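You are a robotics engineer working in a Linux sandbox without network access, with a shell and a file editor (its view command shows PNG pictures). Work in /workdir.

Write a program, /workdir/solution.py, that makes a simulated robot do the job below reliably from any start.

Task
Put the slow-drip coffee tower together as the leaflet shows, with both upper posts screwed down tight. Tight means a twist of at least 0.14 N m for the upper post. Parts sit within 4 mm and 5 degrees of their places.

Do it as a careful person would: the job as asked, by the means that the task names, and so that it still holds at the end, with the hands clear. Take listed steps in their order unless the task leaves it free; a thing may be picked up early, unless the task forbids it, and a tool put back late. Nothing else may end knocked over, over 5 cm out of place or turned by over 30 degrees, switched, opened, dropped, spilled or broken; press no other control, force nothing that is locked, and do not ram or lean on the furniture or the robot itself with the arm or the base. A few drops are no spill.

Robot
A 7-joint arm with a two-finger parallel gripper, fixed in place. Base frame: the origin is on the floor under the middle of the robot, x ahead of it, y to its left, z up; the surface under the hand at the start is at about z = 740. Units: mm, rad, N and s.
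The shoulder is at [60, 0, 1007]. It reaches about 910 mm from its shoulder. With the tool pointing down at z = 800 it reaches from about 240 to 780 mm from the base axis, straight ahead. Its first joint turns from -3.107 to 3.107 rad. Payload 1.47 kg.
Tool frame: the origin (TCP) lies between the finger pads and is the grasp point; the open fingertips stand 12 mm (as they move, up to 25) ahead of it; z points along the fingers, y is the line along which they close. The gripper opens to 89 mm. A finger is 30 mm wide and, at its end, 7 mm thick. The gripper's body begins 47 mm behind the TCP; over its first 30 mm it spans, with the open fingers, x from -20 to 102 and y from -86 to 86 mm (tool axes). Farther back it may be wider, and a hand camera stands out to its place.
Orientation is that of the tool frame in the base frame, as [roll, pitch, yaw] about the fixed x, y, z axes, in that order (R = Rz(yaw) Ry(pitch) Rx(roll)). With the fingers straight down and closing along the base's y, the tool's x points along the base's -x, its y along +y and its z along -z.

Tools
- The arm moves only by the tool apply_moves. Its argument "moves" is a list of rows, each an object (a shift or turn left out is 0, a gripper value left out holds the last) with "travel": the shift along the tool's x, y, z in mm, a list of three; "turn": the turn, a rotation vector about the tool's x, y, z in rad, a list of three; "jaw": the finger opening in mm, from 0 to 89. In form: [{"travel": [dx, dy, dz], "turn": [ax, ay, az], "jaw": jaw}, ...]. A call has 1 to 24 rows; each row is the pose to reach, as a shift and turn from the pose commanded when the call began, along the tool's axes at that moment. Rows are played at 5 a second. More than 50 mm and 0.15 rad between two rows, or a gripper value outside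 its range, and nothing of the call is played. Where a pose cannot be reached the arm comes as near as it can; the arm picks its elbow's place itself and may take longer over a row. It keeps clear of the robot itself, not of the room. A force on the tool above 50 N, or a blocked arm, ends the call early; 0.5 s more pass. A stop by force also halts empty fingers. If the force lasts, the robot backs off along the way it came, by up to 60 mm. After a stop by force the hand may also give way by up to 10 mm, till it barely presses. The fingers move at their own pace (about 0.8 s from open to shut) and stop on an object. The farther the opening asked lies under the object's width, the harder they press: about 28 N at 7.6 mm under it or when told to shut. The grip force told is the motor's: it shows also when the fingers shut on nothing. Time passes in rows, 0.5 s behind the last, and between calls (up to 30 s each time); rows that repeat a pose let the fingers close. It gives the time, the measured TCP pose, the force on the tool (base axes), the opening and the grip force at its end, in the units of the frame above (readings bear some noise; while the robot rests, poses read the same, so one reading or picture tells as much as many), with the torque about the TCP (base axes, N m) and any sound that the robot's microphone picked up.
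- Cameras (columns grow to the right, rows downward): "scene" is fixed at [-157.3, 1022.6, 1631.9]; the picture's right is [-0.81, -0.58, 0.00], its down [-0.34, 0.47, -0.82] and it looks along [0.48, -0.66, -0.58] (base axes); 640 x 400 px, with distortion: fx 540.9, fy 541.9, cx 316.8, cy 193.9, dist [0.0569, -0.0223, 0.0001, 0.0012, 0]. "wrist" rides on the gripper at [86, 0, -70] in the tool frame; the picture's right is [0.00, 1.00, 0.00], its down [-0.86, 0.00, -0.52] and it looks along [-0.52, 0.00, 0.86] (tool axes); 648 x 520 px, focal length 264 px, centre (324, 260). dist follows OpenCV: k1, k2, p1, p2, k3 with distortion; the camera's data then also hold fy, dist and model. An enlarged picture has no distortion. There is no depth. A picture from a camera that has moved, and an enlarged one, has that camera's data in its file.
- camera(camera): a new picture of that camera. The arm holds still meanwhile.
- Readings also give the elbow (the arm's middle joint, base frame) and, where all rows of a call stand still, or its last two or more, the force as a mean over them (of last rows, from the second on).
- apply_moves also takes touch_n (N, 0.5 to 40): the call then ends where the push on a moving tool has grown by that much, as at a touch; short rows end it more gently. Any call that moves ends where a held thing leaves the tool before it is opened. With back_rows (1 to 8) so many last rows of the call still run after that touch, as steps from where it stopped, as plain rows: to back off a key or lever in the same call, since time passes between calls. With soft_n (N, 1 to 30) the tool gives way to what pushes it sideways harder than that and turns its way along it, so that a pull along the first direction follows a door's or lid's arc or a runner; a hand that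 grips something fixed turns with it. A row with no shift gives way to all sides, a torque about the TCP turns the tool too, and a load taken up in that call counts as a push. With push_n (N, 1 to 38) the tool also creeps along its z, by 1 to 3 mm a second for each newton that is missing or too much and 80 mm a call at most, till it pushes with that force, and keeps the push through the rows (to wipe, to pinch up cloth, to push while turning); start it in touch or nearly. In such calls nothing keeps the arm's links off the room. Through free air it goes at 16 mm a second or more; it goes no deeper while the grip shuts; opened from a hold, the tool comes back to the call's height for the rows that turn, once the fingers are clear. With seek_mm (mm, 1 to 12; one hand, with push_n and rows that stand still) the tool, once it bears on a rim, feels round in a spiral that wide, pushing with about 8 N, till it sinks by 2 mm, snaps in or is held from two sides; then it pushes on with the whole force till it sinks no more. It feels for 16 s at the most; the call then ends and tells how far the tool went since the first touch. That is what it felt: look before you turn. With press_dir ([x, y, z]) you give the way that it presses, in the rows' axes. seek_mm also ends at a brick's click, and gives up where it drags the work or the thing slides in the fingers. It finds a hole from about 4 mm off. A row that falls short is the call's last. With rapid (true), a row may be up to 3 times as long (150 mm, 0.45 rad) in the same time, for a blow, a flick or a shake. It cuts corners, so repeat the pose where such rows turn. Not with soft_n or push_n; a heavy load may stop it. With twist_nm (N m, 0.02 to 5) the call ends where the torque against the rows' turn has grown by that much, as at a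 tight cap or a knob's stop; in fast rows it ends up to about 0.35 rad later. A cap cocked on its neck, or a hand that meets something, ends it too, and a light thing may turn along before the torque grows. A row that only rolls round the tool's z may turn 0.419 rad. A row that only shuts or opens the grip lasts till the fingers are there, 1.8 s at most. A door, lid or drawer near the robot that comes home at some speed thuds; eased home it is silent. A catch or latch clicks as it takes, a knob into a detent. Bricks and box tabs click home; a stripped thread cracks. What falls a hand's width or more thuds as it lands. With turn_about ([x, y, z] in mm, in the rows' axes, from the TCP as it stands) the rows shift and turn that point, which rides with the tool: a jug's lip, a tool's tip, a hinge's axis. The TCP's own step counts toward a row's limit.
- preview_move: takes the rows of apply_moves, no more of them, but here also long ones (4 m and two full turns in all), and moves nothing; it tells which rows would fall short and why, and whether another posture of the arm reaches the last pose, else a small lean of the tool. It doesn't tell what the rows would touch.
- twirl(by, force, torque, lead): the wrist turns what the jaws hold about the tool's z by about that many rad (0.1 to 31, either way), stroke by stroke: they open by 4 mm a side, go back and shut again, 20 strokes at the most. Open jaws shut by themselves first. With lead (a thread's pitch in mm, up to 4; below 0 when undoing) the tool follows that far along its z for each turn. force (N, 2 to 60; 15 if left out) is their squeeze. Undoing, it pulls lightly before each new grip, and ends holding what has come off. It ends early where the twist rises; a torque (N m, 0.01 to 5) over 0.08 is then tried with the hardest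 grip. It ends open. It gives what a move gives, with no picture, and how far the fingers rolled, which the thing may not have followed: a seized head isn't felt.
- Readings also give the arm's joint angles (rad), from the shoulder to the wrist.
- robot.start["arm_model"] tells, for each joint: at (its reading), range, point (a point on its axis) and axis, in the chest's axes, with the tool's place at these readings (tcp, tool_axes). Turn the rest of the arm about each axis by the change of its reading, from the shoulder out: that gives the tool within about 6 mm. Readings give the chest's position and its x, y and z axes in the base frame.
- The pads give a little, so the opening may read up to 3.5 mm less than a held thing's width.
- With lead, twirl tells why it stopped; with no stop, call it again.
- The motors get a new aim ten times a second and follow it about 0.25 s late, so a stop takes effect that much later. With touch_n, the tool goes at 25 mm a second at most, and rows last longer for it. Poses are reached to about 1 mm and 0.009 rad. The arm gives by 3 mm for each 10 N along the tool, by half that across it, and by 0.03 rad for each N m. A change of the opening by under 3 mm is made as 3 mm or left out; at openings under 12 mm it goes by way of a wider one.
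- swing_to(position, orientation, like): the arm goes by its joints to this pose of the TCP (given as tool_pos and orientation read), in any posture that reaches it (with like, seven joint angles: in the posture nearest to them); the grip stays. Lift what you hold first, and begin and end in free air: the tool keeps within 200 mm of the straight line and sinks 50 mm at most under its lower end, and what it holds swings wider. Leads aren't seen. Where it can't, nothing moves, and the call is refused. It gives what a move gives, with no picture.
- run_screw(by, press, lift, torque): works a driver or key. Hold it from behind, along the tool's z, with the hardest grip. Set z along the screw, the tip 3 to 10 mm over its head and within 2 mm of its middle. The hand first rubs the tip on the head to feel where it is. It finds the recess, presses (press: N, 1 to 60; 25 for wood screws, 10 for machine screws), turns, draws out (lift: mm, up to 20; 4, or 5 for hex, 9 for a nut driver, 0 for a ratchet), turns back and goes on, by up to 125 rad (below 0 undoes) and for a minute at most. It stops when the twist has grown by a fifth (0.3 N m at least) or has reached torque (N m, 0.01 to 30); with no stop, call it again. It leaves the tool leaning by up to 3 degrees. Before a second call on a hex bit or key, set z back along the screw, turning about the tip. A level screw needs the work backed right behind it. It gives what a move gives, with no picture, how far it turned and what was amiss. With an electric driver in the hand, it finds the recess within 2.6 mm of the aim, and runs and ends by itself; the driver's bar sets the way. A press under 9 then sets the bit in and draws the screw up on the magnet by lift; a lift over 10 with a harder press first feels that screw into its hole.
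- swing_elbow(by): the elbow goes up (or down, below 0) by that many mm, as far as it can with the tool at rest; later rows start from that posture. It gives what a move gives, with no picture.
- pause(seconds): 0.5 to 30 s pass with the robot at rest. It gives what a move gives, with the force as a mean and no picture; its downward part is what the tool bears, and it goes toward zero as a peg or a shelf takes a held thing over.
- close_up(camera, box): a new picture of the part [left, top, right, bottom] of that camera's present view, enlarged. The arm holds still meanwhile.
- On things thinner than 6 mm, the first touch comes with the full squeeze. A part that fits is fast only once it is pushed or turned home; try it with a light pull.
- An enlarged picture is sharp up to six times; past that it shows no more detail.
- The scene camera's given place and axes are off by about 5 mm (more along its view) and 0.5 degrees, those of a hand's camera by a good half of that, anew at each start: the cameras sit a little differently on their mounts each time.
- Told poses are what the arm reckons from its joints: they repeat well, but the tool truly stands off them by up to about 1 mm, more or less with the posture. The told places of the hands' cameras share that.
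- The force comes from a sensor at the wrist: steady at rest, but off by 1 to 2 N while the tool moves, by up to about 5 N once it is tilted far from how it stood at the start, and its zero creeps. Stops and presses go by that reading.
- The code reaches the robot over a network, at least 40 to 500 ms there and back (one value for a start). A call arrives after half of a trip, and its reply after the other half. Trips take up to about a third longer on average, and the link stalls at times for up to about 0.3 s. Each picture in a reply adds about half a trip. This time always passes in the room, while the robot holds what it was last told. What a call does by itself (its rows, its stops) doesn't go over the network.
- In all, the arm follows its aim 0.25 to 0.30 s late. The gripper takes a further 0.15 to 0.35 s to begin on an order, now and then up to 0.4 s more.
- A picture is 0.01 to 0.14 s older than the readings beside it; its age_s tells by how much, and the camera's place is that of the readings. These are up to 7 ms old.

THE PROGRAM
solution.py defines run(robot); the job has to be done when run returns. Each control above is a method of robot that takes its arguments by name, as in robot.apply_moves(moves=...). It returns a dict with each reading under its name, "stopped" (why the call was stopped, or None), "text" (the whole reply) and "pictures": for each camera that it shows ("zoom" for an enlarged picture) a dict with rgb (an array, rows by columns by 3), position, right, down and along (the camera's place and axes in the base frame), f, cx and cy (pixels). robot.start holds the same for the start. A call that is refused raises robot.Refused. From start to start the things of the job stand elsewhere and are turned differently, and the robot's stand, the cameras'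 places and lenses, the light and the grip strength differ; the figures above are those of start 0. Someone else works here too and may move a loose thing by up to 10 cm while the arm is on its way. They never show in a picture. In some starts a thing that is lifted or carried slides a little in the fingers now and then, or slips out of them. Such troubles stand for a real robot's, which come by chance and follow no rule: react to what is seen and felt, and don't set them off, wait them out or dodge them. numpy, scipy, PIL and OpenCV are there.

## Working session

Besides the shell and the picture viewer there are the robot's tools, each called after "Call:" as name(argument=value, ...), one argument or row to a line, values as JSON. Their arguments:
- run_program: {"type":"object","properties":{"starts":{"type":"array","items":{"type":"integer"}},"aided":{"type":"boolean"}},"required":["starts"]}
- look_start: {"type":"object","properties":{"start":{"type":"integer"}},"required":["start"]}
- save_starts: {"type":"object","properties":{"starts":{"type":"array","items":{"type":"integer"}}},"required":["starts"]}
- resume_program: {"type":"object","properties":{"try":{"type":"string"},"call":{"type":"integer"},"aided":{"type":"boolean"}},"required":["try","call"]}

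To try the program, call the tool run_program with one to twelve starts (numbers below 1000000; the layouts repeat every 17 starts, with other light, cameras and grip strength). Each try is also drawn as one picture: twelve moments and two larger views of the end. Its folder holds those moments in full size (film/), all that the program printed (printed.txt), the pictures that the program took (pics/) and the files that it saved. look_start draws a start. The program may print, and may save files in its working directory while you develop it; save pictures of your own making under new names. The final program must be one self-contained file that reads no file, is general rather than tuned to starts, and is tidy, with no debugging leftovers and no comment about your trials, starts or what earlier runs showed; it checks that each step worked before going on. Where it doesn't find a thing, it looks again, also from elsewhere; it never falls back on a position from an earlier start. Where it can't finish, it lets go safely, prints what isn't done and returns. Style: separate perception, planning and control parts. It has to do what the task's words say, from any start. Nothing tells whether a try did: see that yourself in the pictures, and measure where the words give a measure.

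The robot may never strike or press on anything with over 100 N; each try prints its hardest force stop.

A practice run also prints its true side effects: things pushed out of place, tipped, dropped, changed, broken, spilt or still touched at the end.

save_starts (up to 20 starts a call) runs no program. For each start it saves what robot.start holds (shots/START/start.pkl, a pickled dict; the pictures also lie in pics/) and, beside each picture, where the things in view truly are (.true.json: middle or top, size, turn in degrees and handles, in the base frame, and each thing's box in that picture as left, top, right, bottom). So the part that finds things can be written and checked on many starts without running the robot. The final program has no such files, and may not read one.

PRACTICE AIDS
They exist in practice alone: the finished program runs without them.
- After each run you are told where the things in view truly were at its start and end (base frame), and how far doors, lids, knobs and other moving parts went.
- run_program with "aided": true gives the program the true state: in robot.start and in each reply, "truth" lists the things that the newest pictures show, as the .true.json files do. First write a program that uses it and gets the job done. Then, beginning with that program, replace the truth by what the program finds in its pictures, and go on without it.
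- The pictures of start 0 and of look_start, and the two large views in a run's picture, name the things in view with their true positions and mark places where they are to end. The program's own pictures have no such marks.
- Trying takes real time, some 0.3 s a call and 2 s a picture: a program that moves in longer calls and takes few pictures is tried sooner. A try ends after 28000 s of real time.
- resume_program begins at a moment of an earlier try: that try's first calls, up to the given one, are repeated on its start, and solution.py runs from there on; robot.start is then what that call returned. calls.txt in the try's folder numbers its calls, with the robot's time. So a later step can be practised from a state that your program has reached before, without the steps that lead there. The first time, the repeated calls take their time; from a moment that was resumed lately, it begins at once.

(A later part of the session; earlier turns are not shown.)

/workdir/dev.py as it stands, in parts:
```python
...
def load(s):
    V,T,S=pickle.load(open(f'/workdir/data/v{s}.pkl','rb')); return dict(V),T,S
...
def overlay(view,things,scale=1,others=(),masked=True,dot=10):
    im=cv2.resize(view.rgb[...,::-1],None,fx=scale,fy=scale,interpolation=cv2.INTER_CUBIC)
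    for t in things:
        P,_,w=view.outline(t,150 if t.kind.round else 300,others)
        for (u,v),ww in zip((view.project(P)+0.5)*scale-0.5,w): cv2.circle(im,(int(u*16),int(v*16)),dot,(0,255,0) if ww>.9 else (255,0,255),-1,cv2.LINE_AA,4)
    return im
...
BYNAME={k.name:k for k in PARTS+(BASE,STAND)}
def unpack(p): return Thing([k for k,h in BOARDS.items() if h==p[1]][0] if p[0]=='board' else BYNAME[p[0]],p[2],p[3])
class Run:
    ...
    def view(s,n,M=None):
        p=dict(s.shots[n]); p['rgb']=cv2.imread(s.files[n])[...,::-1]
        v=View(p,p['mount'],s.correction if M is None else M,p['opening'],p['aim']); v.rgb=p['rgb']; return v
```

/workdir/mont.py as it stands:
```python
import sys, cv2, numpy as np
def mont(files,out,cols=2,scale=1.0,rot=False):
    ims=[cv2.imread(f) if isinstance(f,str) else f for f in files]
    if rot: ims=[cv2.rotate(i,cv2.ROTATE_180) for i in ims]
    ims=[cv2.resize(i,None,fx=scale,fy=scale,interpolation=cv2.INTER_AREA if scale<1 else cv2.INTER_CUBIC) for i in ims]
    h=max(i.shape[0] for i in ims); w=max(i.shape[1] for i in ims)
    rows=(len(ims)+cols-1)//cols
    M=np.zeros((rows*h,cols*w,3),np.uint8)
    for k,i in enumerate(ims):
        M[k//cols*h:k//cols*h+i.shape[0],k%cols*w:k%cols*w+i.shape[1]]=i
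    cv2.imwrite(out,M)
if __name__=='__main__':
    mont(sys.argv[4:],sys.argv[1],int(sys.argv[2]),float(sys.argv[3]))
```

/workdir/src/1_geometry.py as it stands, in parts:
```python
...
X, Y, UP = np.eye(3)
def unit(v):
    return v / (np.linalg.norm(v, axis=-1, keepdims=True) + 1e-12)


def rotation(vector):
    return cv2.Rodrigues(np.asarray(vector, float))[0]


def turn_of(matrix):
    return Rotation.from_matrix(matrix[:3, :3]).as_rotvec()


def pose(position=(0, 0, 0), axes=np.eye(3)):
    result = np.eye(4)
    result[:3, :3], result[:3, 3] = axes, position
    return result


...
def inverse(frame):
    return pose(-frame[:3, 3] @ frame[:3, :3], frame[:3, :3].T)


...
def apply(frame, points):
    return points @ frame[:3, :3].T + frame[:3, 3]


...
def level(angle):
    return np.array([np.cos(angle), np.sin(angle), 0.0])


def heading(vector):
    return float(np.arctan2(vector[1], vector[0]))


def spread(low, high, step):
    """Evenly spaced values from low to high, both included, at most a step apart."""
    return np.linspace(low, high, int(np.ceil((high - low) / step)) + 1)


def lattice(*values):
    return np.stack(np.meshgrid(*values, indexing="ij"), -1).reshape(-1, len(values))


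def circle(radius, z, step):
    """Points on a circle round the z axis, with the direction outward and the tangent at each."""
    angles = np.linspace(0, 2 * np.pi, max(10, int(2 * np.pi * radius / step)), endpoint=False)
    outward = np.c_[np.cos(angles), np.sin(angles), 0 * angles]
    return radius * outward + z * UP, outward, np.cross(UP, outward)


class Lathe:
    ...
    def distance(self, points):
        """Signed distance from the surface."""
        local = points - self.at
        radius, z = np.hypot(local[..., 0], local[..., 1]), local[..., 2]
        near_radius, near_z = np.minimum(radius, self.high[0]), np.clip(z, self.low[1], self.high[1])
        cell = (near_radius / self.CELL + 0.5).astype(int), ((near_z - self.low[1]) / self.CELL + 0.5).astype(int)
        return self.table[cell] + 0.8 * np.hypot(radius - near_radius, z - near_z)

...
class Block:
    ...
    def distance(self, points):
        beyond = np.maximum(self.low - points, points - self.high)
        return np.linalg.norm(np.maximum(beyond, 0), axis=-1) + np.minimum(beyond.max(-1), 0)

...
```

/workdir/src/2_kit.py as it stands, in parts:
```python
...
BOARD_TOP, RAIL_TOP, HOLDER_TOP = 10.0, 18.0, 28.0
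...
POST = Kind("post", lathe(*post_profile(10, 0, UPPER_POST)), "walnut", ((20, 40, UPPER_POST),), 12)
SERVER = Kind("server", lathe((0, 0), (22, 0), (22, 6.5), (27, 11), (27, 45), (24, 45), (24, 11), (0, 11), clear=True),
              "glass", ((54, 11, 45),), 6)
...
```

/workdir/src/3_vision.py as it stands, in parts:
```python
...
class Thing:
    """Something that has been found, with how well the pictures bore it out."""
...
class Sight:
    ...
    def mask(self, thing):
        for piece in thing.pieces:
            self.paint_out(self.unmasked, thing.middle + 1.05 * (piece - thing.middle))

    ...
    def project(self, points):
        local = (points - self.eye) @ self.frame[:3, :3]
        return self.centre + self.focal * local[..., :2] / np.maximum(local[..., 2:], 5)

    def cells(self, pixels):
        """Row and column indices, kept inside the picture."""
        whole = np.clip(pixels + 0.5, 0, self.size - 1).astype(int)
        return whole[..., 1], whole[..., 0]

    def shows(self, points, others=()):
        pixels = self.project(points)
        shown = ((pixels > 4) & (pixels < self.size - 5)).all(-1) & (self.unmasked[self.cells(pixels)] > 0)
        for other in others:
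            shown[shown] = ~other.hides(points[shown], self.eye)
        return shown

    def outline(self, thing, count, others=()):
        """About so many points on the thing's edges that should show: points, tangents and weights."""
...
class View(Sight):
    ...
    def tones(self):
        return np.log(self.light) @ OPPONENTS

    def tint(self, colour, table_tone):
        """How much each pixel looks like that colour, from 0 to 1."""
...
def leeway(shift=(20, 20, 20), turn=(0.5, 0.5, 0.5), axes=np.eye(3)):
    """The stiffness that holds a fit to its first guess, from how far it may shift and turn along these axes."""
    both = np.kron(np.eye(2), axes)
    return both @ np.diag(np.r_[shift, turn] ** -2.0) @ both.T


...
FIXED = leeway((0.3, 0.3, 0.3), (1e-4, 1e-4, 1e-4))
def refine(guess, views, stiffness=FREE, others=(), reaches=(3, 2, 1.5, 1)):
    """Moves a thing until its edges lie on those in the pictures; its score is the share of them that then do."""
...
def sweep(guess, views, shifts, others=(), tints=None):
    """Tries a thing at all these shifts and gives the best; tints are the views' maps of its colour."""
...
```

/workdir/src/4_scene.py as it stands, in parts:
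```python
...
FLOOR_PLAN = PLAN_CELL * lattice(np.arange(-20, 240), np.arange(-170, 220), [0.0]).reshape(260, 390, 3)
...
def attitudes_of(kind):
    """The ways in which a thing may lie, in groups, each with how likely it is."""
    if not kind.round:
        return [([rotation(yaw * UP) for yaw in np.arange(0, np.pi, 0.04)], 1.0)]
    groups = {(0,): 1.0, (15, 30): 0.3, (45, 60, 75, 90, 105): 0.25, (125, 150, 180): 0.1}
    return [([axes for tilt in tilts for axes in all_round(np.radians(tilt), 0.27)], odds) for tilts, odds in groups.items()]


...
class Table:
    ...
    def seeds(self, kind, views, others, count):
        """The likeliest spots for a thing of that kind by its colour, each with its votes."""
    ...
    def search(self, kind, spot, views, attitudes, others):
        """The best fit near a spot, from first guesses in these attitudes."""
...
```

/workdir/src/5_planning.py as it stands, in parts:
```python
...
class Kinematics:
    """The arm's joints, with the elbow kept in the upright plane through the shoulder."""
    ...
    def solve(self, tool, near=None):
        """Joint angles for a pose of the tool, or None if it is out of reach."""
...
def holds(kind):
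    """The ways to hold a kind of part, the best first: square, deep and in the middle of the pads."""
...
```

```bash
cd /workdir && ls runs | tail -12 && cut -c1-200 runs/013_start0/log.txt | tail -75
```

```text
010_start0
010_start6
011_start0
012_start0
013_start0
013_start1
013_start2
013_start3
013_start4
013_start5
013_start6
013_start7
[1100 111 c528] TROUBLE a base is not where it was [618.5  43.9 988.6] 50.0
[1100 112 c529]     hand 151 d [-0.09 -0.27  0.02] [0. 0. 0.] score 0.73
[1110 112 c531]     lower from [-0.09  0.01 21.68] to [0.61 0.11 0.48] calls 1 50.0
[1134 114 c544]     confirm server [562.5  94.4 774.1] tilt 0.0 score 0.00 -> [ 0.36  0.14 -0.14] 0.51
[1134 114 c544]     confirm funnel [483.8  51.8 798.9] tilt 0.0 score 0.00 -> [0.08 0.13 0.64] 0.72
[1134 114 c544]     confirm funnel [561.4  93.9 798.7] tilt 0.0 score 0.00 -> [ 0.63 -0.02  0.8 ] 0.76
[1134 114 c544]     confirm shelf [523.   73.9 829.6] tilt 0.0 score 0.00 -> [ 0.09 -0.38 -0.04] 0.80
[1134 114 c544]     confirm cylinder [484.2  52.6 851.6] tilt 0.0 score 0.00 -> [-0.06 -0.41  0.1 ] 0.56
[1134 114 c544]     confirm cylinder [563.3  95.1 851.3] tilt 0.0 score 0.00 -> [ 0.31 -0.46  0.39] 0.58
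[1134 114 c544]     confirm spreader [484.7  52.9 886.6] tilt 0.0 score 0.00 -> [-0.05 -0.48  0.24] 0.65
[1134 114 c544]     confirm spreader [564.3  95.3 886.3] tilt 0.0 score 0.00 -> [ 0.57 -0.19  0.51] 0.66
[1134 114 c544] review 6 views 152-155 base [522.64  73.63 740.26] mount [-2.47  0.97 -2.98] missing []
[1134 114 c544] STEP shelf 0
[1134 114 c544]   take shelf [ 610.  -250.   762.5] tilt 0.0 score 0.78 costs 0.9 1.0 0.4 foot [-0.    0.   22.12] ax [ 0.  0. -1.]
[1144 115 c550]     measure shelf [156, 157] d [0.25 0.15 0.24] [ 0.  -0.  -0.2] score 0.79
[1150 115 c553]     taken 50.0
[1159 116 c558]     measure base [158, 159] None
[1159 116 c558] TROUBLE a base is not where it was [617.9  43.8 988.5] 50.0
[1159 116 c559]     hand 160 d [-0.25 -0.7  -0.22] [ 0.  -0.1 -0.2] score 0.72
[1170 117 c561]     lower from [-0.33 -0.3  22.22] to [ 0.27 -0.2   0.22] calls 1 50.0
[1193 118 c574]     confirm server [562.8  94.5 774.2] tilt 0.0 score 0.00 -> [-0.29  0.06 -0.33] 0.50
[1193 118 c574]     confirm funnel [483.8  52.  799.7] tilt 0.0 score 0.00 -> [-0.23  0.12 -0.29] 0.71
[1193 118 c574]     confirm funnel [562.   93.9 799.7] tilt 0.0 score 0.00 -> [-0.28 -0.01 -0.15] 0.74
[1193 118 c574]     confirm shelf [523.   73.5 829.8] tilt 0.0 score 0.00 -> [ 0.    0.06 -0.17] 0.82
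[1193 119 c574]     confirm cylinder [484.   52.3 851.9] tilt 0.0 score 0.00 -> [-0.02  0.02 -0.14] 0.55
[1193 119 c574]     confirm cylinder [563.6  94.7 851.9] tilt 0.0 score 0.00 -> [-0.11 -0.04 -0.09] 0.58
[1193 119 c574]     confirm spreader [484.6  52.5 887. ] tilt 0.0 score 0.00 -> [ 0.01  0.11 -0.15] 0.62
[1193 119 c574]     confirm spreader [564.8  95.1 887. ] tilt 0.0 score 0.00 -> [-0.1  -0.06 -0.1 ] 0.66
[1193 119 c574] review 8 views 161-164 base [522.58  73.66 740.43] mount [-2.47  0.97 -2.98] missing []
[1193 119 c574] STEP shelf 0
[1193 119 c574]   take shelf [ 610.3 -249.8  762.8] tilt 0.0 score 0.78 costs 0.9 1.0 0.4 foot [-0.    0.   22.12] ax [ 0.  0. -1.]
[1204 120 c580]     measure shelf [165, 166] d [-0.48 -0.5  -0.2 ] [0.  0.  0.2] score 0.82
[1210 120 c583]     taken 50.0
[1219 121 c588]     measure base [167, 168] None
[1219 121 c588] TROUBLE a base is not where it was [618.1  44.5 989.2] 50.0
[1219 121 c588] Traceback (most recent call last):
  File "solution.py", line 1660, in assemble
    self.fit(step)
    ~~~~~~~~^^^^^^
  File "solution.py", line 1689, in <lambda>
    setattr(cls, name, lambda *a, **k: f(orig, *a, **k))
                                       ~^^^^^^^^^^^^^^^
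  File "solution.py", line 1751, in _
    log("STEP", step.kind.name, step.along); return orig(self, step)
                                                    ~~~~^^^^^^^^^^^^
  File "solution.py", line 1604, in fit
    return self.put(step, transfer.place)
           ~~~~~~~~^^^^^^^^^^^^^^^^^^^^^^
  File "solution.py", line 1559, in put
    seen = self.look_at(bearer, shifted(stance.tool, above))
  File "solution.py", line 1458, in look_at
    raise Trouble(f"a {thing.kind.name} is not where it was")
<run_path>.Trouble: a base is not where it was

During handling of the above exception, another exception occurred:

Traceback (most recent call last):
  File "solution.py", line 1770, in run
    try: _run(robot)
         ~~~~^^^^^^^
  File "solution.py", line 1674, in run
    job.assemble()
    ~~~~~~~~~~~~^^
  File "solution.py", line 1664, in assemble
    self.report(trouble)
    ~~~~~~~~~~~^^^^^^^^^
  File "solution.py", line 1689, in <lambda>
    setattr(cls, name, lambda *a, **k: f(orig, *a, **k))
                                       ~^^^^^^^^^^^^^^^
  File "solution.py", line 1766, in _
    if len(TROUBLES) > 7 or (len(TROUBLES) > 2 and len(set(TROUBLES[-3:])) == 1): raise RuntimeError("too many troubles")
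                                                                                  ^^^^^^^^^^^^^^^^^^^^^^^^^^^^^^^^^^^^^^^
RuntimeError: too many troubles

[1219 121 c588] end
```

View /workdir/runs/013_start0/film.png

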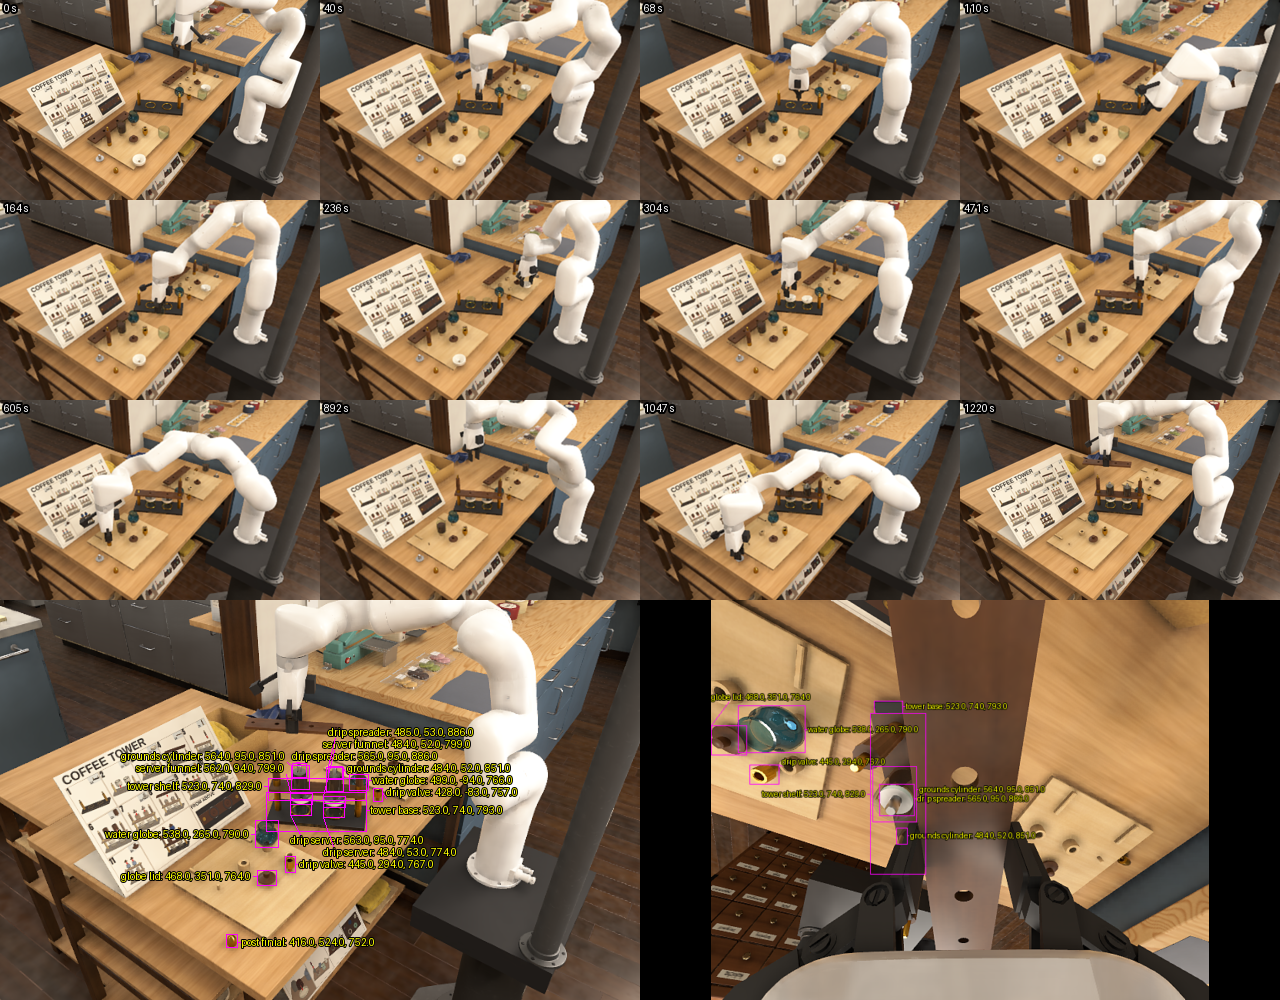

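```bash
cd /workdir && cat > t15.py <<'EOF'
from dev import *
r=Run(sys.argv[1],sys.argv[2]); want=[int(a) for a in sys.argv[3:]]
ims=[]
for kind,nums,t,oth in r.fits:
    if nums[0] in want:
        t=unpack(t); oth=[unpack(o) for o in oth] if kind=='measure' else []
        for n in nums:
            v=r.view(n); h=r.shots[n]['hold']
            if h and kind=='measure': v.mask(Thing(BYNAME[h[0]],v.tool@h[1]))
            im=overlay(v,[t],1,oth); ims.append(cv2.resize(im,(648,520)))
            print(n,t.kind.name,refine(t,[v],FIXED,oth,(1,)).score, v.outline(t,120,oth)[2].sum())
while len(ims)%2: ims.append(0*ims[0])
cv2.imwrite('tmp/a.png',np.vstack([np.hstack(ims[i:i+2]) for i in range(0,len(ims),2)]))
EOF
python3 t15.py 013_start0 end 158; grep -n -A28 "STEP post 108" runs/013_start0/log.txt | cut -c1-170 | head -60
```

```text
158 base 0.0005394562874531471 0.5
159 base 0.12572466315761555 2.0
87:[526 76 c233] STEP post 108.0
88-[526 76 c233]   take post [537.4 435.1 803.1] tilt 0.0 score 0.70 costs 0.6 0.4 0.4 foot [-0.    0.   66.99] ax [ 0.  0. -1.]
89-[534 76 c238]     measure post [72, 73] d [-0.53 -0.4  -0.29] [-0.  0.  0.] score 0.74
90-[542 76 c241]     taken 19.6
91-[549 77 c246]     measure base [74, 75] d [ 0.35 -0.1  -0.09] [-0.   0.   0.4] score 0.58
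92-[549 77 c247]     hand 76 d [-0.1  -0.09 -0.08] [-0.1 -0.   0. ] score 0.49
93-[554 77 c250]     hand 77 d [-1.05 -0.1   0.62] [-0.2 -0.2  0. ] score 0.67
94-[558 77 c253]     lower from [ 0.58 -0.11 18.6 ] to [ 0.88  0.09 10.7 ] calls 2 19.6
95-[566 78 c259]     measure base [78, 79] d [0.21 0.3  0.05] [ 0.   0.  -0.2] score 0.66
96-[566 78 c260]     hand 80 d [ 0.01  0.11 -0.02] [-0.   0.3  0. ] score 0.72
97-[570 78 c263]     hand 81 d [ 0.07 -0.18  0.11] [-0.  0.  0.] score 0.69
98-[575 78 c266]     lower from [-0.03  0.31 18.86] to [-0.23 -0.29  8.56] calls 2 19.6
99-[582 79 c272]     measure base [82, 83] d [-0.06 -0.1   0.05] [-0. -0.  0.] score 0.59
100-[582 79 c273]     hand 84 d [-0.06  0.12 -0.01] [ 0.  -0.5  0. ] score 0.74
101-[586 80 c276]     hand 85 d [0.02 0.11 0.06] [ 0.  -0.2  0. ] score 0.70
102-[591 80 c279]     lower from [ 0.34 -0.04 19.05] to [-0.16 -0.44  8.45] calls 2 19.6
103-[593 80 c280] TROUBLE a post does not go into its place [618.4 124.8 930.8] 19.6
104-[593 80 c281]     hand 86 d [ 0.07 -0.09  0.15] [-0.  -0.7 -0. ] score 0.71
105-[603 80 c285]     lower from [ 0.5   0.02 21.86] to [ 0.3  -0.08 -0.84] calls 1 19.6
106-[630 82 c298] review 2 views 87-90 base [522.64  73.65 740.87] mount [-2.47  0.97 -2.98] missing []
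107:[630 82 c298] STEP post 108.0
108-[630 82 c298]   take post [537.3 435.3 802.6] tilt 0.0 score 0.70 costs 0.6 0.4 0.4 foot [-0.    0.   66.99] ax [ 0.  0. -1.]
109-[637 82 c304]     measure post [91, 92] d [ 0.03 -0.21  0.26] [-0.  0.  0.] score 0.72
110-[644 83 c307]     taken 19.6
111-[653 83 c313]     measure base [93, 94] d [-0.15  0.05  0.19] [ 0.  0. -0.] score 0.63
112-[653 83 c314]     hand 95 d [-1.41  0.16  1.4 ] [-0.   0.1  0. ] score 0.73
113-[657 84 c317]     hand 96 d [-0.15 -0.23 -0.16] [ 0.   0.2 -0. ] score 0.69
114-[662 84 c320]     lower from [ 0.02 -0.1  18.89] to [-0.08 -0.1   8.49] calls 2 19.6
115-[671 85 c327]     measure base [97, 98] d [ 0.4  -0.12 -0.22] [-0.  -0.   0.2] score 0.57
116-[671 85 c328]     hand 99 d [0.1  0.04 0.17] [ 0.  -0.4  0. ] score 0.69
117-[676 85 c331]     hand 100 d [-0.07 -0.29 -0.05] [0. 0. 0.] score 0.71
118-[681 85 c334]     lower from [ 0.42 -0.07 18.79] to [0.52 0.03 9.49] calls 2 19.6
119-[689 86 c340]     measure base [101, 102] d [-0.38  0.09 -0.16] [ 0.   0.  -0.2] score 0.67
120-[689 86 c341]     hand 103 d [-0.1   0.24 -0.06] [ 0.  -0.3  0. ] score 0.71
121-[692 86 c344]     hand 104 d [0.03 0.05 0.02] [-0.   0.1 -0. ] score 0.71
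122-[697 86 c347]     lower from [ 0.32  0.31 19.29] to [-0.78  0.11  8.59] calls 2 19.6
123-[698 86 c348] TROUBLE a post does not go into its place [619.3 124.7 930.4] 19.6
124-[698 86 c349]     hand 105 d [ 0.09 -0.15  0.16] [ 0.  -0.2  0. ] score 0.71
125-[710 87 c354]     lower from [ 0.14  0.41 21.73] to [ 0.14 -0.29 -1.17] calls 1 19.6
126-[736 88 c367] review 4 views 106-109 base [522.5   73.68 740.67] mount [-2.47  0.97 -2.98] missing []
127:[736 88 c367] STEP post 108.0
128-[736 88 c367]   take post [538.3 435.3 802.6] tilt 0.0 score 0.70 costs 0.6 0.4 0.4 foot [-0.    0.   66.99] ax [ 0.  0. -1.]
129-[744 89 c373]     measure post [110, 111] d [-0.15  0.02 -0.14] [-0.  0. -0.] score 0.74
130-[751 89 c376]     taken 19.6
131-[760 90 c382]     measure base [112, 113] d [ 0.09 -0.21 -0.25] [-0. -0. -0.] score 0.59
132-[760 90 c383]     hand 114 d [-0.15  0.27 -0.09] [ 0.  -0.3 -0. ] score 0.68
133-[764 90 c386]     hand 115 d [-0.85 -0.61  0.45] [ 0.   0.5 -0. ] score 0.72
134-[772 90 c391]     lower from [ 0.67 -0.24 19.27] to [-1.03  0.26  2.87] calls 4 19.6
135-[777 90 c394]     seated True d [-1.9  -0.3   0.01] [ 0. -0.  0.] score 0.62
136-[846 91 c398]   NOTE: None ['fingers rolled: 19.024', 'strokes: 7'] [-0.2, 0.1, 0.1] [618.2, 124.5, 903.8] 29.6
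137-[880 91 c399]   NOTE: the twist at the wrist rose to the torque asked for ['fingers rolled: 5.428', 'strokes: 4'] [0.3, 0.1, 0.3] [618.1, 124.8, 902.7] 29.6
138-[896 91 c407]     measure post [117, 118] d [ 2.    0.61 -1.89] [0. 0. 0.] score 0.72
139-[896 91 c407] STEP cylinder -45.0
140-[896 92 c407]   take cylinder [537.5 350.2 786.5] tilt 0.0 score 0.63 costs 0.6 0.4 0.5 foot [-0.    0.   58.94] ax [ 0.  0. -1.]
141-[906 92 c415]     measure cylinder [119, 120] d [0.16 0.16 0.26] [-0.  0. -0.] score 0.74
142-[913 92 c418]     taken 42.8
143-[922 93 c423]     measure shelf [121, 122] d [-1.07 -0.39 -0.22] [ 0.   0.  -0.1] score 0.84
144-[922 93 c424]     hand 123 d [-0.38 -0.01  0.11] [-0.  -0.1 -0. ] score 0.75
145-[926 94 c427]     hand 124 d [-0.34  0.16  0.18] [-0.  -0.1 -0. ] score 0.75
146-[931 94 c429]     lower from [ 0.19 -0.52 22.67] to [ 0.09 -0.42 -0.73] calls 1 42.8
```

View /workdir/tmp/a.png

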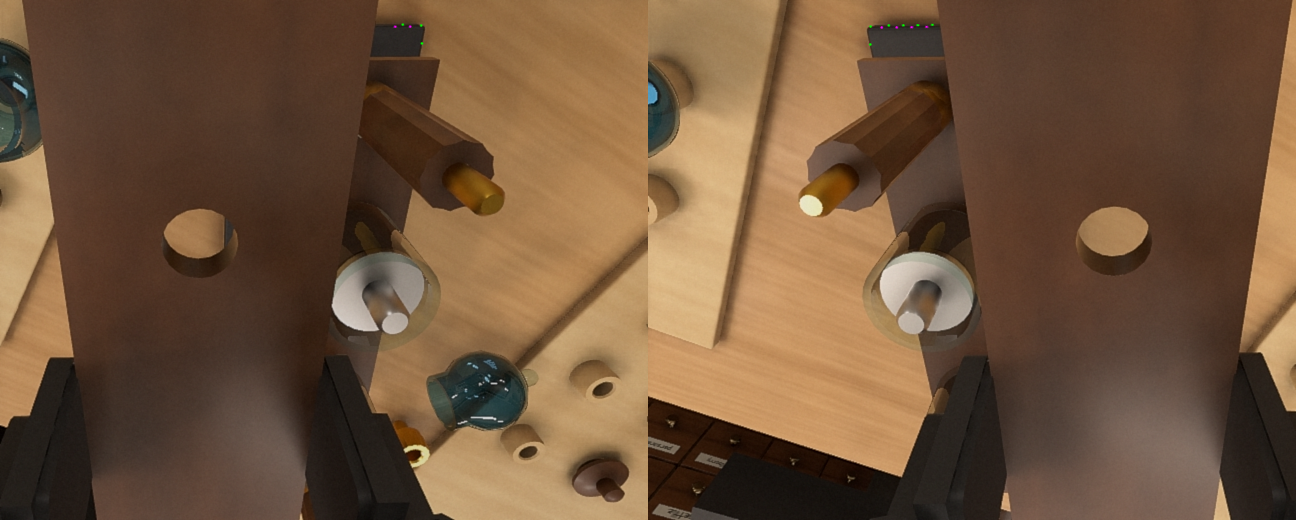

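```bash
cd /workdir && sed -n '248,256p' runs/013_start0/calls.txt | cut -c1-200; for s in 1 2 3 6 7; do echo "== $s"; grep -E "TROUBLE|confirm.*None|gone|seated False|STEP (shelf|post)" runs/013_start$s/log.txt | cut -c1-150 | head -16; done
```

```text
248 552.0 s apply_moves
249 553.6 s apply_moves
250 553.6 s close_up
251 554.6 s apply_moves
252 557.1 s apply_moves
253 558.4 s apply_moves
254 559.8 s apply_moves
255 561.2 s apply_moves
256 563.4 s apply_moves
== 1
[581 196 c265] STEP shelf 0
[623 198 c289] STEP post -108.0
[793 200 c325] STEP post 108.0
[842 204 c350] TROUBLE there is no room to turn a post [480.6 511.3 984.9] 32.5
[865 206 c360] TROUBLE there is no room to turn a post [323.6 583.9 969.5] 32.5
[921 217 c387] TROUBLE no server can be reached [ -84.1  590.6 1048.2] 32.5
[989 230 c416] TROUBLE no server can be reached [ -85.   590.9 1047.7] 32.5
[1062 242 c445] TROUBLE no server can be reached [ -83.9  591.4 1048.6] 32.5
    if len(TROUBLES) > 7 or (len(TROUBLES) > 2 and len(set(TROUBLES[-3:])) == 1): raise RuntimeError("too many troubles")
== 2
[339 63 c152] STEP shelf 0
[388 68 c176] STEP post -108.0
[587 71 c212] STEP post 108.0
[994 100 c348] STEP shelf 0
[994 102 c348] TROUBLE no shelf can be reached [544.9 179.7 938.1] 23.6
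[1020 104 c359] STEP shelf 0
[1020 106 c359] TROUBLE no shelf can be reached [506.4 333.4 987.3] 23.6
[1079 118 c385] TROUBLE no server can be reached [ 355.3  518.6 1030.8] 23.6
[1144 125 c411] TROUBLE no funnel can be reached [ 355.6  518.4 1030.7] 23.6
[1205 137 c437] TROUBLE no server can be reached [ 356.5  518.2 1030.5] 23.6
[1270 148 c463] TROUBLE no server can be reached [ 357.   518.7 1031.2] 23.6
[1335 159 c489] TROUBLE no server can be reached [ 356.1  518.4 1029.9] 23.6
    if len(TROUBLES) > 7 or (len(TROUBLES) > 2 and len(set(TROUBLES[-3:])) == 1): raise RuntimeError("too many troubles")
== 3
[314 128 c165] STEP shelf 0
[354 130 c190] STEP post -108.0
[518 132 c227] STEP post 108.0
[846 152 c372] STEP shelf 0
[874 154 c388] TROUBLE a base is not where it was [501.5 232.3 990.1] 50.0
[909 156 c405]     confirm server [475.3 125.4 774.1] tilt 0.0 score 0.00 -> None
[909 202 c405]     gone server [475.3 125.4 774.1] tilt 0.0 score 0.00
[985 206 c430]     confirm server [565.5 143.  773.7] tilt 0.0 score 0.00 -> None
[985 279 c430]     gone server [565.5 143.  773.7] tilt 0.0 score 0.00
[1216 430 c528] TROUBLE no server is to be found [ 325.   529.1 1054.5] 61.9
[1535 655 c658] TROUBLE no server is to be found [ 325.4  529.8 1055.4] 61.9
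[1851 882 c784] TROUBLE no server is to be found [ 325.6  529.6 1055. ] 61.9
    if len(TROUBLES) > 7 or (len(TROUBLES) > 2 and len(set(TROUBLES[-3:])) == 1): raise RuntimeError("too many troubles")
== 6
[330 142 c158] STEP shelf 0
[377 144 c184] STEP post -108.0
[554 148 c224] STEP post 108.0
[600 152 c248] TROUBLE there is no room to turn a post [524.3 516.2 982.6] 32.5
[625 153 c259] TROUBLE there is no room to turn a post [369.4 594.2 967.6] 32.5
[682 159 c287] TROUBLE there is no room to turn a post [ -16.5  614.6 1046.7] 32.5
    if len(TROUBLES) > 7 or (len(TROUBLES) > 2 and len(set(TROUBLES[-3:])) == 1): raise RuntimeError("too many troubles")
== 7
[189 195 c71] TROUBLE there is no clear way for the hand [317.2 -40.8 809. ] 53.2
[189 196 c72] TROUBLE there is no clear way for the hand [317.2 -40.8 809. ] 53.2
[189 196 c73] TROUBLE there is no clear way for the hand [317.2 -40.8 809. ] 53.2
    if len(TROUBLES) > 7 or (len(TROUBLES) > 2 and len(set(TROUBLES[-3:])) == 1): raise RuntimeError("too many troubles")
```

```bash
cd /workdir && cat > solution.py <<'EOF'
import numpy as np
def show(t, r): print(t, r["stopped"], r["tool_pos"], r["wrist_force"], r["moment"], round(r["time_s"],1), [l for l in r["text"].split("\n")][-2:] if t=="seek" else "")
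def run(robot):
    show("start", robot.start)
    r = robot.apply_moves(moves=[{"travel":[0,0,0.5*k]} for k in range(1,5)]); show("push2", r)
    r = robot.apply_moves(moves=[{"travel":[0,0,-2]}]); show("back", r)
    r = robot.apply_moves(moves=[{}]*4, push_n=10, seek_mm=3); show("seek", r)
    r = robot.pause(seconds=1); show("pause", r)
EOF
```

```text
(no output)
```

Call:
resume_program(
  try="013_start0",
  call=266,
)

```text
start 0: the program ran to its end; ended at 585 s after 4 calls; force stops 0; side effects: drip post is still touched; picture: runs/014_start0/film.png
truly, at the start (base frame, mm): tower base middle [522.0, 74.0, 793.0], turned -152.0 degrees; drip server middle [369.0, 248.0, 772.0], turned 34.0 degrees; server funnel middle [365.0, 435.0, 759.0], turned -154.0 degrees; grounds cylinder middle [537.0, 350.0, 786.0], turned -90.0 degrees; drip spreader middle [518.0, 515.0, 753.0], turned -4.0 degrees; drip valve middle [444.0, 293.0, 767.0], turned 88.0 degrees; water globe middle [537.0, 265.0, 790.0], turned -90.0 degrees; globe lid middle [467.0, 350.0, 764.0], turned -90.0 degrees; post finial middle [416.0, 524.0, 752.0], turned 2.0 degrees; tower shelf middle [610.0, 350.0, 762.0], turned -90.0 degrees; drip server middle [370.0, -129.0, 772.0], turned 178.0 degrees; server funnel middle [396.0, -221.0, 759.0], turned 73.0 degrees; grounds cylinder middle [497.0, -412.0, 774.0], turned -32.0 degrees; drip spreader middle [414.0, -403.0, 753.0], turned -67.0 degrees; drip valve middle [428.0, -83.0, 757.0], turned -33.0 degrees; water globe middle [499.0, -94.0, 766.0], turned 63.0 degrees
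truly, at the end (base frame, mm): tower base middle [523.0, 74.0, 793.0], turned -152.0 degrees; drip server middle [563.0, 94.0, 774.0], turned -21.0 degrees; server funnel middle [562.0, 94.0, 799.0], turned 155.0 degrees; grounds cylinder middle [537.0, 350.0, 786.0], turned -90.0 degrees; drip spreader middle [518.0, 515.0, 753.0], turned -4.0 degrees; drip valve middle [444.0, 293.0, 767.0], turned 88.0 degrees; water globe middle [537.0, 265.0, 790.0], turned -90.0 degrees; globe lid middle [467.0, 350.0, 764.0], turned -90.0 degrees; post finial middle [416.0, 524.0, 752.0], turned 2.0 degrees; tower shelf middle [523.0, 73.0, 829.0], turned -152.0 degrees; drip server middle [484.0, 53.0, 774.0], turned -148.0 degrees; server funnel middle [484.0, 52.0, 799.0], turned 112.0 degrees; grounds cylinder middle [497.0, -412.0, 774.0], turned -32.0 degrees; drip spreader middle [414.0, -403.0, 753.0], turned -67.0 degrees; drip valve middle [428.0, -83.0, 757.0], turned -33.0 degrees; water globe middle [499.0, -94.0, 766.0], turned 63.0 degrees
start stopped in row 4: the force on the tool changed by as much as was asked; the commanded pose now lies on the row's line, as far along as the tool got [618.8, 124.3, 911.0] [-0.6, -0.1, -0.3] [0.01, 0.01, -0.01] 574.7 
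push2 None [619.0, 124.3, 911.3] [-1.6, -0.2, 3.6] [-0.03, 0.07, -0.01] 576.1 
back None [618.9, 124.3, 910.7] [-0.1, 0.0, -0.3] [0.01, 0.02, -0.01] 576.9 
seek stopped in row 4: it sank and bears again, or is held from two sides; the commanded pose is now the measured one [617.2, 124.3, 904.8] [-0.8, -0.1, 0.3] [0.01, -0.02, -0.01] 583.1 ['chest axes: [[1.0, 0.0, 0.0], [0.0, 1.0, 0.0], [0.0, 0.0, 1.0]]', 'stopped in row 4: it sank and bears again, or is held from two sides; the commanded pose is now the measured one']
pause None [617.2, 124.3, 904.8] [-0.3, -0.3, 0.3] [0.01, -0.04, -0.02] 584.6
```

```bash
cd /workdir && cat > t16.py <<'EOF'
from dev import *
from collections import defaultdict
D=defaultdict(list)
for d in sys.argv[1:]:
    r=Run(d); last=None
    for kind,nums,t,oth in r.fits:
        if kind=='measure' and r.shots[nums[0]]['hold'] is None: first=None
        if kind=='hand':
            held=unpack(oth[0]); v=r.view(nums[0])
            if first is None: first=inverse(v.tool)@held.frame
            held=Thing(held.kind,v.tool@first)
            ray=unit(held.middle-v.eye); ax=np.c_[np.cross(v.tool[:3,1],ray),v.tool[:3,1],ray]
            f=refine(held,[v],leeway((5,0.5,5),(0.005,0.1,0.005),ax),(),(3,2,1,0.7,0.7))
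            D[held.kind.name].append([*((f.middle-held.middle)@ax),np.degrees(turn_of(f.frame@inverse(held.frame))@ax[:,1]),f.score,np.linalg.norm(held.middle-v.eye)])
for k,a in D.items(): a=np.array(a); print(k,len(a),'mean',a.mean(0),'sd',a.std(0))
EOF
python3 t16.py 013_start0 013_start1 013_start2 013_start3 013_start4 013_start6
cat > t17.py <<'EOF'
from dev import *
for d in ['013_start1','013_start6','013_start2']:
    r=Run(d,'survey'); kin=Kinematics(r.start)
    print(d,'range',np.array(r.start['arm_model']['range']).ravel() if d.endswith('1') else '', 'shoulder',kin.shoulder)
    for s in (-1,1):
        p=apply(r.base.frame,np.array([s*108,0,94+67.])); print(' post',p,np.linalg.norm((p-kin.shoulder)[:2]))
        for up in (0,30,60):
            T=pose(p+up*UP,rotation(heading(p-kin.shoulder)*UP)@rotation(np.pi*X)); print('   ',up,kin.solve(T))
print(holds(POST)[0].depth)
EOF
python3 t17.py
```

```text
server 24 mean [  0.24  -0.06   0.29   0.01   0.63 126.51] sd [0.28 0.29 0.36 0.24 0.03 4.41]
funnel 24 mean [  0.01  -0.08  -0.1    0.05   0.83 126.65] sd [0.27 0.24 0.41 0.17 0.02 4.25]
shelf 17 mean [ -0.06  -0.11   0.15  -0.03   0.73 140.68] sd [ 0.7   0.14  0.21  0.15  0.06 19.45]
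post 42 mean [ -0.2   -0.03   0.97  -0.1    0.67 123.36] sd [0.32 0.18 0.4  0.41 0.06 6.42]
cylinder 16 mean [ -0.12  -0.15   0.97  -0.13   0.74 132.21] sd [0.29 0.33 0.29 0.17 0.03 3.63]
spreader 16 mean [ -0.    -0.02   1.28   0.14   0.8  131.19] sd [0.32 0.24 0.51 0.26 0.03 4.33]
013_start1 range [-3.05  3.05 -2.02  2.06 -3.05  3.05 -0.05  3.16 -3.05  3.05 -1.66  3.11 -3.05  3.05] shoulder [  60.1     0.02 1007.  ]
 post [330.55 383.79 900.82] 469.48572538435195
    0 [ 0.96  0.08  0.    2.15  0.    0.92 -0.  ]
    30 [ 0.96  0.04  0.    2.11  0.    1.   -0.  ]
    60 [ 0.96  0.01  0.    2.05  0.    1.08 -0.  ]
 post [490.96 528.43 900.82] 681.8070417821706
    0 [ 0.89  0.85  0.    0.98  0.    1.31 -0.  ]
    30 [ 0.89  0.85  0.    0.89  0.    1.4  -0.  ]
    60 [ 0.89  0.87  0.    0.77  0.    1.5  -0.  ]
013_start6 range  shoulder [  60.      0.12 1006.8 ]
 post [375.89 385.12 899.88] 498.0074096770597
    0 [ 0.88  0.17  0.    2.04 -0.    0.94  0.  ]
    30 [ 0.88  0.13  0.    1.99 -0.    1.02  0.  ]
    60 [ 0.88  0.1   0.    1.94 -0.    1.1   0.  ]
 post [534.36 531.9  899.88] 712.6031825271976
    0 None
    30 None
    60 None
013_start2 range  shoulder [  60.1    -0.01 1007.1 ]
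 post [703.94 128.23 901.41] 656.4876869352947
    0 [ 0.2   0.72  0.    1.21  0.    1.22 -0.  ]
    30 [ 0.2   0.7   0.    1.14  0.    1.29 -0.  ]
    60 [ 0.2   0.7   0.    1.06  0.    1.38 -0.  ]
 post [511.15 225.63 901.41] 504.3399136032724
    0 [ 0.46  0.18  0.    2.01  0.    0.94 -0.  ]
    30 [ 0.46  0.15  0.    1.97  0.    1.03 -0.  ]
    60 [ 0.46  0.12  0.    1.91  0.    1.11 -0.  ]
72.0
```

```bash
cd /workdir && cat > t17.py <<'EOF'
from dev import *
r=Run('013_start6','survey'); kin=Kinematics(r.start)
for s in range(17):
    V,T,S=pickle.load(open(f'data/v{s}.pkl','rb'))
    b=[t for t in T if t['name']=='tower base'][0] if isinstance(T,list) else None
    if s==0: print(b)
    m=np.array(b['middle']); a=np.radians(b['turned'] if 'turned' in b else b.get('turn_deg',b.get('turn',0)))
    print(s,m[:2].round(),[round(np.linalg.norm((m+k*108*level(a)-kin.shoulder)[:2])) for k in (-1,1)],end='; ')
print()
for low in (0.7,0.55,0.45,0.3):
  kin.low[3]=low
  out=[]
  for z in (895,930,965,1000,1040,1100):
    row=[]
    for lean in (0,2,5,15):
        best=None;q=None
        for d in np.arange(600,860,2.):
            T=pose([60+d,0,z],rotation(-np.radians(lean)*Y)@rotation(np.pi*X)); q=kin.solve(T,q)
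            if q is None: break
            best=d
        row.append(best)
    out.append(f'z{z}:{[int(x) if x else 0 for x in row]}')
  print(low,*out)
EOF
python3 t17.py
```

```text
{'name': 'tower base', 'centre': [522.0, 74.0, 793.0], 'size': [260.0, 100.0, 106.0], 'yaw': -152.0, 'tilt': 0, 'foot_top_z': [740.0, 846.0]}Traceback (most recent call last):
  File "/workdir/t17.py", line 7, in <module>
    m=np.array(b['middle']); a=np.radians(b['turned'] if 'turned' in b else b.get('turn_deg',b.get('turn',0)))
               ~^^^^^^^^^^
KeyError: 'middle'
```

```bash
cd /workdir && sed -i "s/m=np.array(b\['middle'\]); a=.*/m=np.array(b['centre']); a=np.radians(b['yaw'])/; /if s==0: print/d" t17.py && python3 t17.py
```

```text
0 [522.  74.] [571, 367]; 1 [411. 456.] [470, 682]; 2 [607. 177.] [504, 656]; 3 [520. 134.] [372, 587]; 4 [487. 326.] [644, 431]; 5 [377. 433.] [434, 641]; 6 [455. 458.] [497, 712]; 7 [452. 143.] [354, 496]; 8 [460. 407.] [667, 480]; 9 [304. 388.] [566, 351]; 10 [456. 415.] [681, 466]; 11 [470. 111.] [471, 402]; 12 [487. -19.] [331, 528]; 13 [385. 467.] [588, 569]; 14 [481. -17.] [515, 336]; 15 [395. 422.] [441, 640]; 16 [418. 403.] [646, 432]; 
0.7 z895:[702, 712, 726, 768] z930:[694, 704, 716, 762] z965:[684, 692, 706, 754] z1000:[670, 680, 694, 742] z1040:[652, 662, 678, 726] z1100:[620, 630, 644, 696]
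0.55 z895:[708, 716, 730, 774] z930:[700, 708, 722, 768] z965:[688, 698, 712, 758] z1000:[676, 686, 700, 748] z1040:[658, 668, 684, 732] z1100:[626, 636, 652, 704]
0.45 z895:[710, 718, 732, 776] z930:[702, 710, 724, 770] z965:[690, 700, 714, 760] z1000:[678, 688, 702, 750] z1040:[660, 670, 686, 734] z1100:[628, 638, 654, 706]
0.3 z895:[710, 720, 732, 776] z930:[702, 710, 724, 770] z965:[690, 700, 714, 760] z1000:[678, 688, 702, 750] z1040:[660, 670, 686, 734] z1100:[628, 638, 654, 706]
```

```bash
cd /workdir && cat > t18.py <<'EOF'
from dev import *
ims=[]
for d,spot in (('013_start1',[52,479,762]),('013_start5',[13,501,762])):
    r=Run(d,'before0'); V=[r.view(n) for n in r.views]; spot=np.array(spot,float); t=r.table
    c=np.unravel_index(np.linalg.norm(FLOOR_PLAN[...,:2]-spot[:2],axis=2).argmin(),t.top.shape)
    print(d,'top',t.top[c],'sur',t.surroundings[c],[n for n,v in zip(r.views,V) if v.shows(spot[None])[0]])
    print([(s[:2].round(),round(float(v),2)) for s,v in t.seeds(SERVER,V,[r.base],8)])
    f=t.search(SERVER,spot*[1,1,0],V,attitudes_of(SERVER)[0][0],[r.base]+r.boards); print(f.middle,f.score)
    vs=[v for v in V if v.shows(spot[None])[0]][:3]
    row=[]
    for v in vs:
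        p=tuple(float(x) for x in v.project(spot)); row+= [cv2.getRectSubPix(np.ascontiguousarray(v.rgb[...,::-1]),(160,160),p), cv2.cvtColor(cv2.getRectSubPix(np.uint8(255*v.tint('glass',t.tone)),(160,160),p),8)]
    while len(row)<6: row.append(0*row[0])
    pl=cv2.cvtColor(np.uint8(t.top*120+np.minimum(t.surroundings,130)),8); cv2.circle(pl,(int(c[1]),int(c[0])),4,(0,0,255))
    ims.append(np.hstack(row+[cv2.resize(pl,(240,160))]))
cv2.imwrite('tmp/a.png',np.vstack(ims))
EOF
python3 t18.py
```

```text
013_start1 top True sur 0.0 [20, 21, 22, 23]
[(array([626., 198.]), 0.8), (array([176., 518.]), 0.78), (array([432., 202.]), 0.74), (array([648., 144.]), 0.67), (array([104., 504.]), 0.64), (array([468., 274.]), 0.54), (array([104., 756.]), 0.51), (array([-22., 626.]), 0.41)]
[ 52.25 479.42 762.37] 0.5946066898756321
013_start5 top True sur 0.0 [16, 20, 21, 22, 23]
[(array([428., 189.]), 0.77), (array([626., 130.]), 0.75), (array([522., 328.]), 0.72), (array([621., 202.]), 0.72), (array([216., 554.]), 0.7), (array([558., 279.]), 0.62), (array([ -9., 621.]), 0.57), (array([122., 706.]), 0.53)]
[ 12.89 501.66 762.5 ] 0.5806382878771024
```

View /workdir/tmp/a.png

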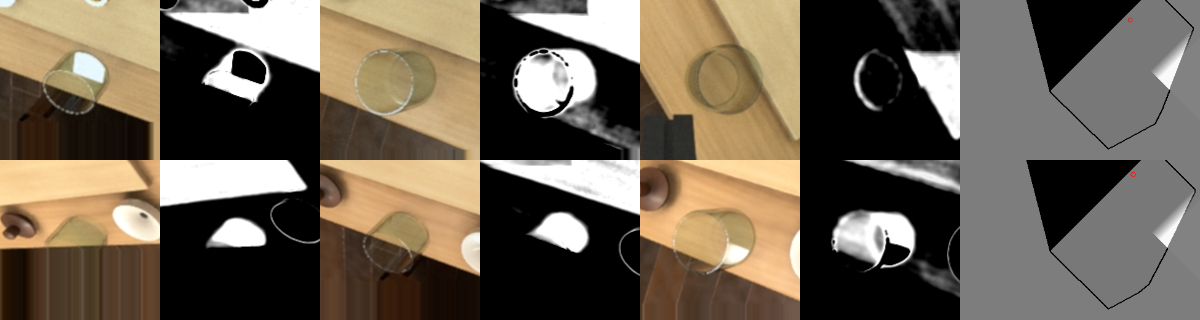

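```bash
cd /workdir && cat > t18.py <<'EOF'
from dev import *
for s in range(8):
    r=Run(f'013_start{s}','survey'); V=[r.view(n) for n in range(12,24)]; t=r.table
    T=pickle.load(open(f'data/v{s}.pkl','rb'))[1]
    def tone(P):
        a=np.vstack([v.tones[v.cells(v.project(P[v.shows(P)]))] for v in V])-t.tone; return np.median(a,0)
    b=np.vstack([apply(b.frame,lattice(np.arange(-120,120,8),np.arange(-240,-40,8),[10])) for b in r.boards])
    out=[f'{s} board {tone(b)}']
    for x in T:
        if x['name']=='drip server': out.append(f"z{x['centre'][2]:.0f} {tone(np.array(x['centre'])+lattice(*[np.arange(-12,13,4.)]*3))}")
    print(*out)
EOF
python3 t18.py
```

```text
0 board [ 0.03 -0.05  0.03] z772 [-0.04 -0.1  -0.  ] z772 [-0.09 -0.11 -0.  ]
1 board [ 0.02 -0.04  0.03] z762 [-0.12 -0.02 -0.03] z772 [-0.01 -0.14  0.03]
2 board [ 0.03 -0.09  0.04] z772 [ 0.04 -0.18  0.04] z772 [ 0.05 -0.19  0.05]
3 board [ 0.05 -0.07  0.04] z768 [-0.15 -0.1  -0.02] z770 [-0.17 -0.11 -0.03]
4 board [ 0.08 -0.06  0.04] z762 [ 0.02 -0.04 -0.02] z772 [-0.01 -0.12  0.02]
5 board [ 0.07 -0.03  0.03] z762 [-0.06 -0.02 -0.03] z772 [ 0.05 -0.13  0.02]
6 board [ 0.04 -0.08  0.04] z772 [ 0.05 -0.16  0.03] z772 [ 0.04 -0.18  0.03]
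7 board [ 0.09 -0.09  0.05] z768 [-0.14 -0.13 -0.01] z769 [-0.11 -0.13 -0.01]
```

```bash
cd /workdir && cat > t18.py <<'EOF'
from dev import *
def nearest(views,spot): return sorted((v for v in views if v.shows(spot[None])[0]), key=lambda view: np.linalg.norm(view.aim - spot))[:4]
for s in range(8):
    r=Run(f'013_start{s}','survey'); V=[r.view(n) for n in range(12,24)]; t=r.table
    T=pickle.load(open(f'data/v{s}.pkl','rb'))[1]; true=[np.array(x['centre']) for x in T if x['name']=='drip server']
    [v.grain for v in V]; t0=time.time()
    oth=[x for x in r.loose+[r.base] if x.kind is not SERVER]
    area = t.top & (t.surroundings < 15)
    shifts = lattice(spread(-22.5, 22.5, 2.5), spread(-22.5, 22.5, 2.5), (0, 5, BOARD_TOP))
    fits=[]
    for spot in FLOOR_PLAN[::10, ::10][area[::10, ::10]] + t.height * UP:
        vs=nearest(V,spot+20*UP)
        if len(vs)>1: fits.append(sweep(Thing(SERVER, pose(spot)), vs, shifts))
    fits=[f for f in fits if min(o.distance(f.middle) for o in oth)>15]
    fits.sort(key=lambda f:-f.score)
    print(s,len(fits),f'{time.time()-t0:.1f}s',' '.join(f"{f.score:.2f}{'*' if min(np.linalg.norm((f.middle-x)[:2]) for x in true)<10 else '+' if min(np.linalg.norm((f.middle-x)[:2]) for x in true)<40 else ''}" for f in fits[:14]))
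EOF
python3 t18.py
```

```text
0 153 5.1s 0.53* 0.52* 0.50* 0.39 0.24 0.19 0.19 0.19 0.18+ 0.16 0.16 0.15 0.15 0.15
1 177 5.4s 0.59* 0.55* 0.46* 0.39 0.37 0.31* 0.30* 0.26* 0.23 0.21 0.19 0.18 0.18 0.17
2 170 5.2s 0.60* 0.59* 0.53* 0.41 0.39 0.38 0.38 0.38 0.37* 0.19 0.18 0.17 0.17 0.16
3 161 5.0s 0.44* 0.43* 0.31* 0.29 0.21* 0.21 0.20 0.18 0.18 0.18 0.17 0.16 0.16 0.14
4 169 5.0s 0.59* 0.57* 0.52* 0.49* 0.38 0.31 0.26 0.20* 0.20 0.18* 0.17 0.17 0.17 0.16
5 169 5.1s 0.61* 0.57* 0.45* 0.38 0.38 0.37* 0.34 0.33* 0.30* 0.22 0.22 0.20 0.20 0.18
6 163 5.1s 0.55* 0.55* 0.45* 0.44* 0.37 0.27 0.25 0.25 0.23 0.22 0.20 0.19 0.19 0.17
7 167 5.2s 0.46* 0.39* 0.36* 0.20 0.20 0.19 0.18 0.18 0.17 0.17 0.17 0.17 0.16 0.16
```

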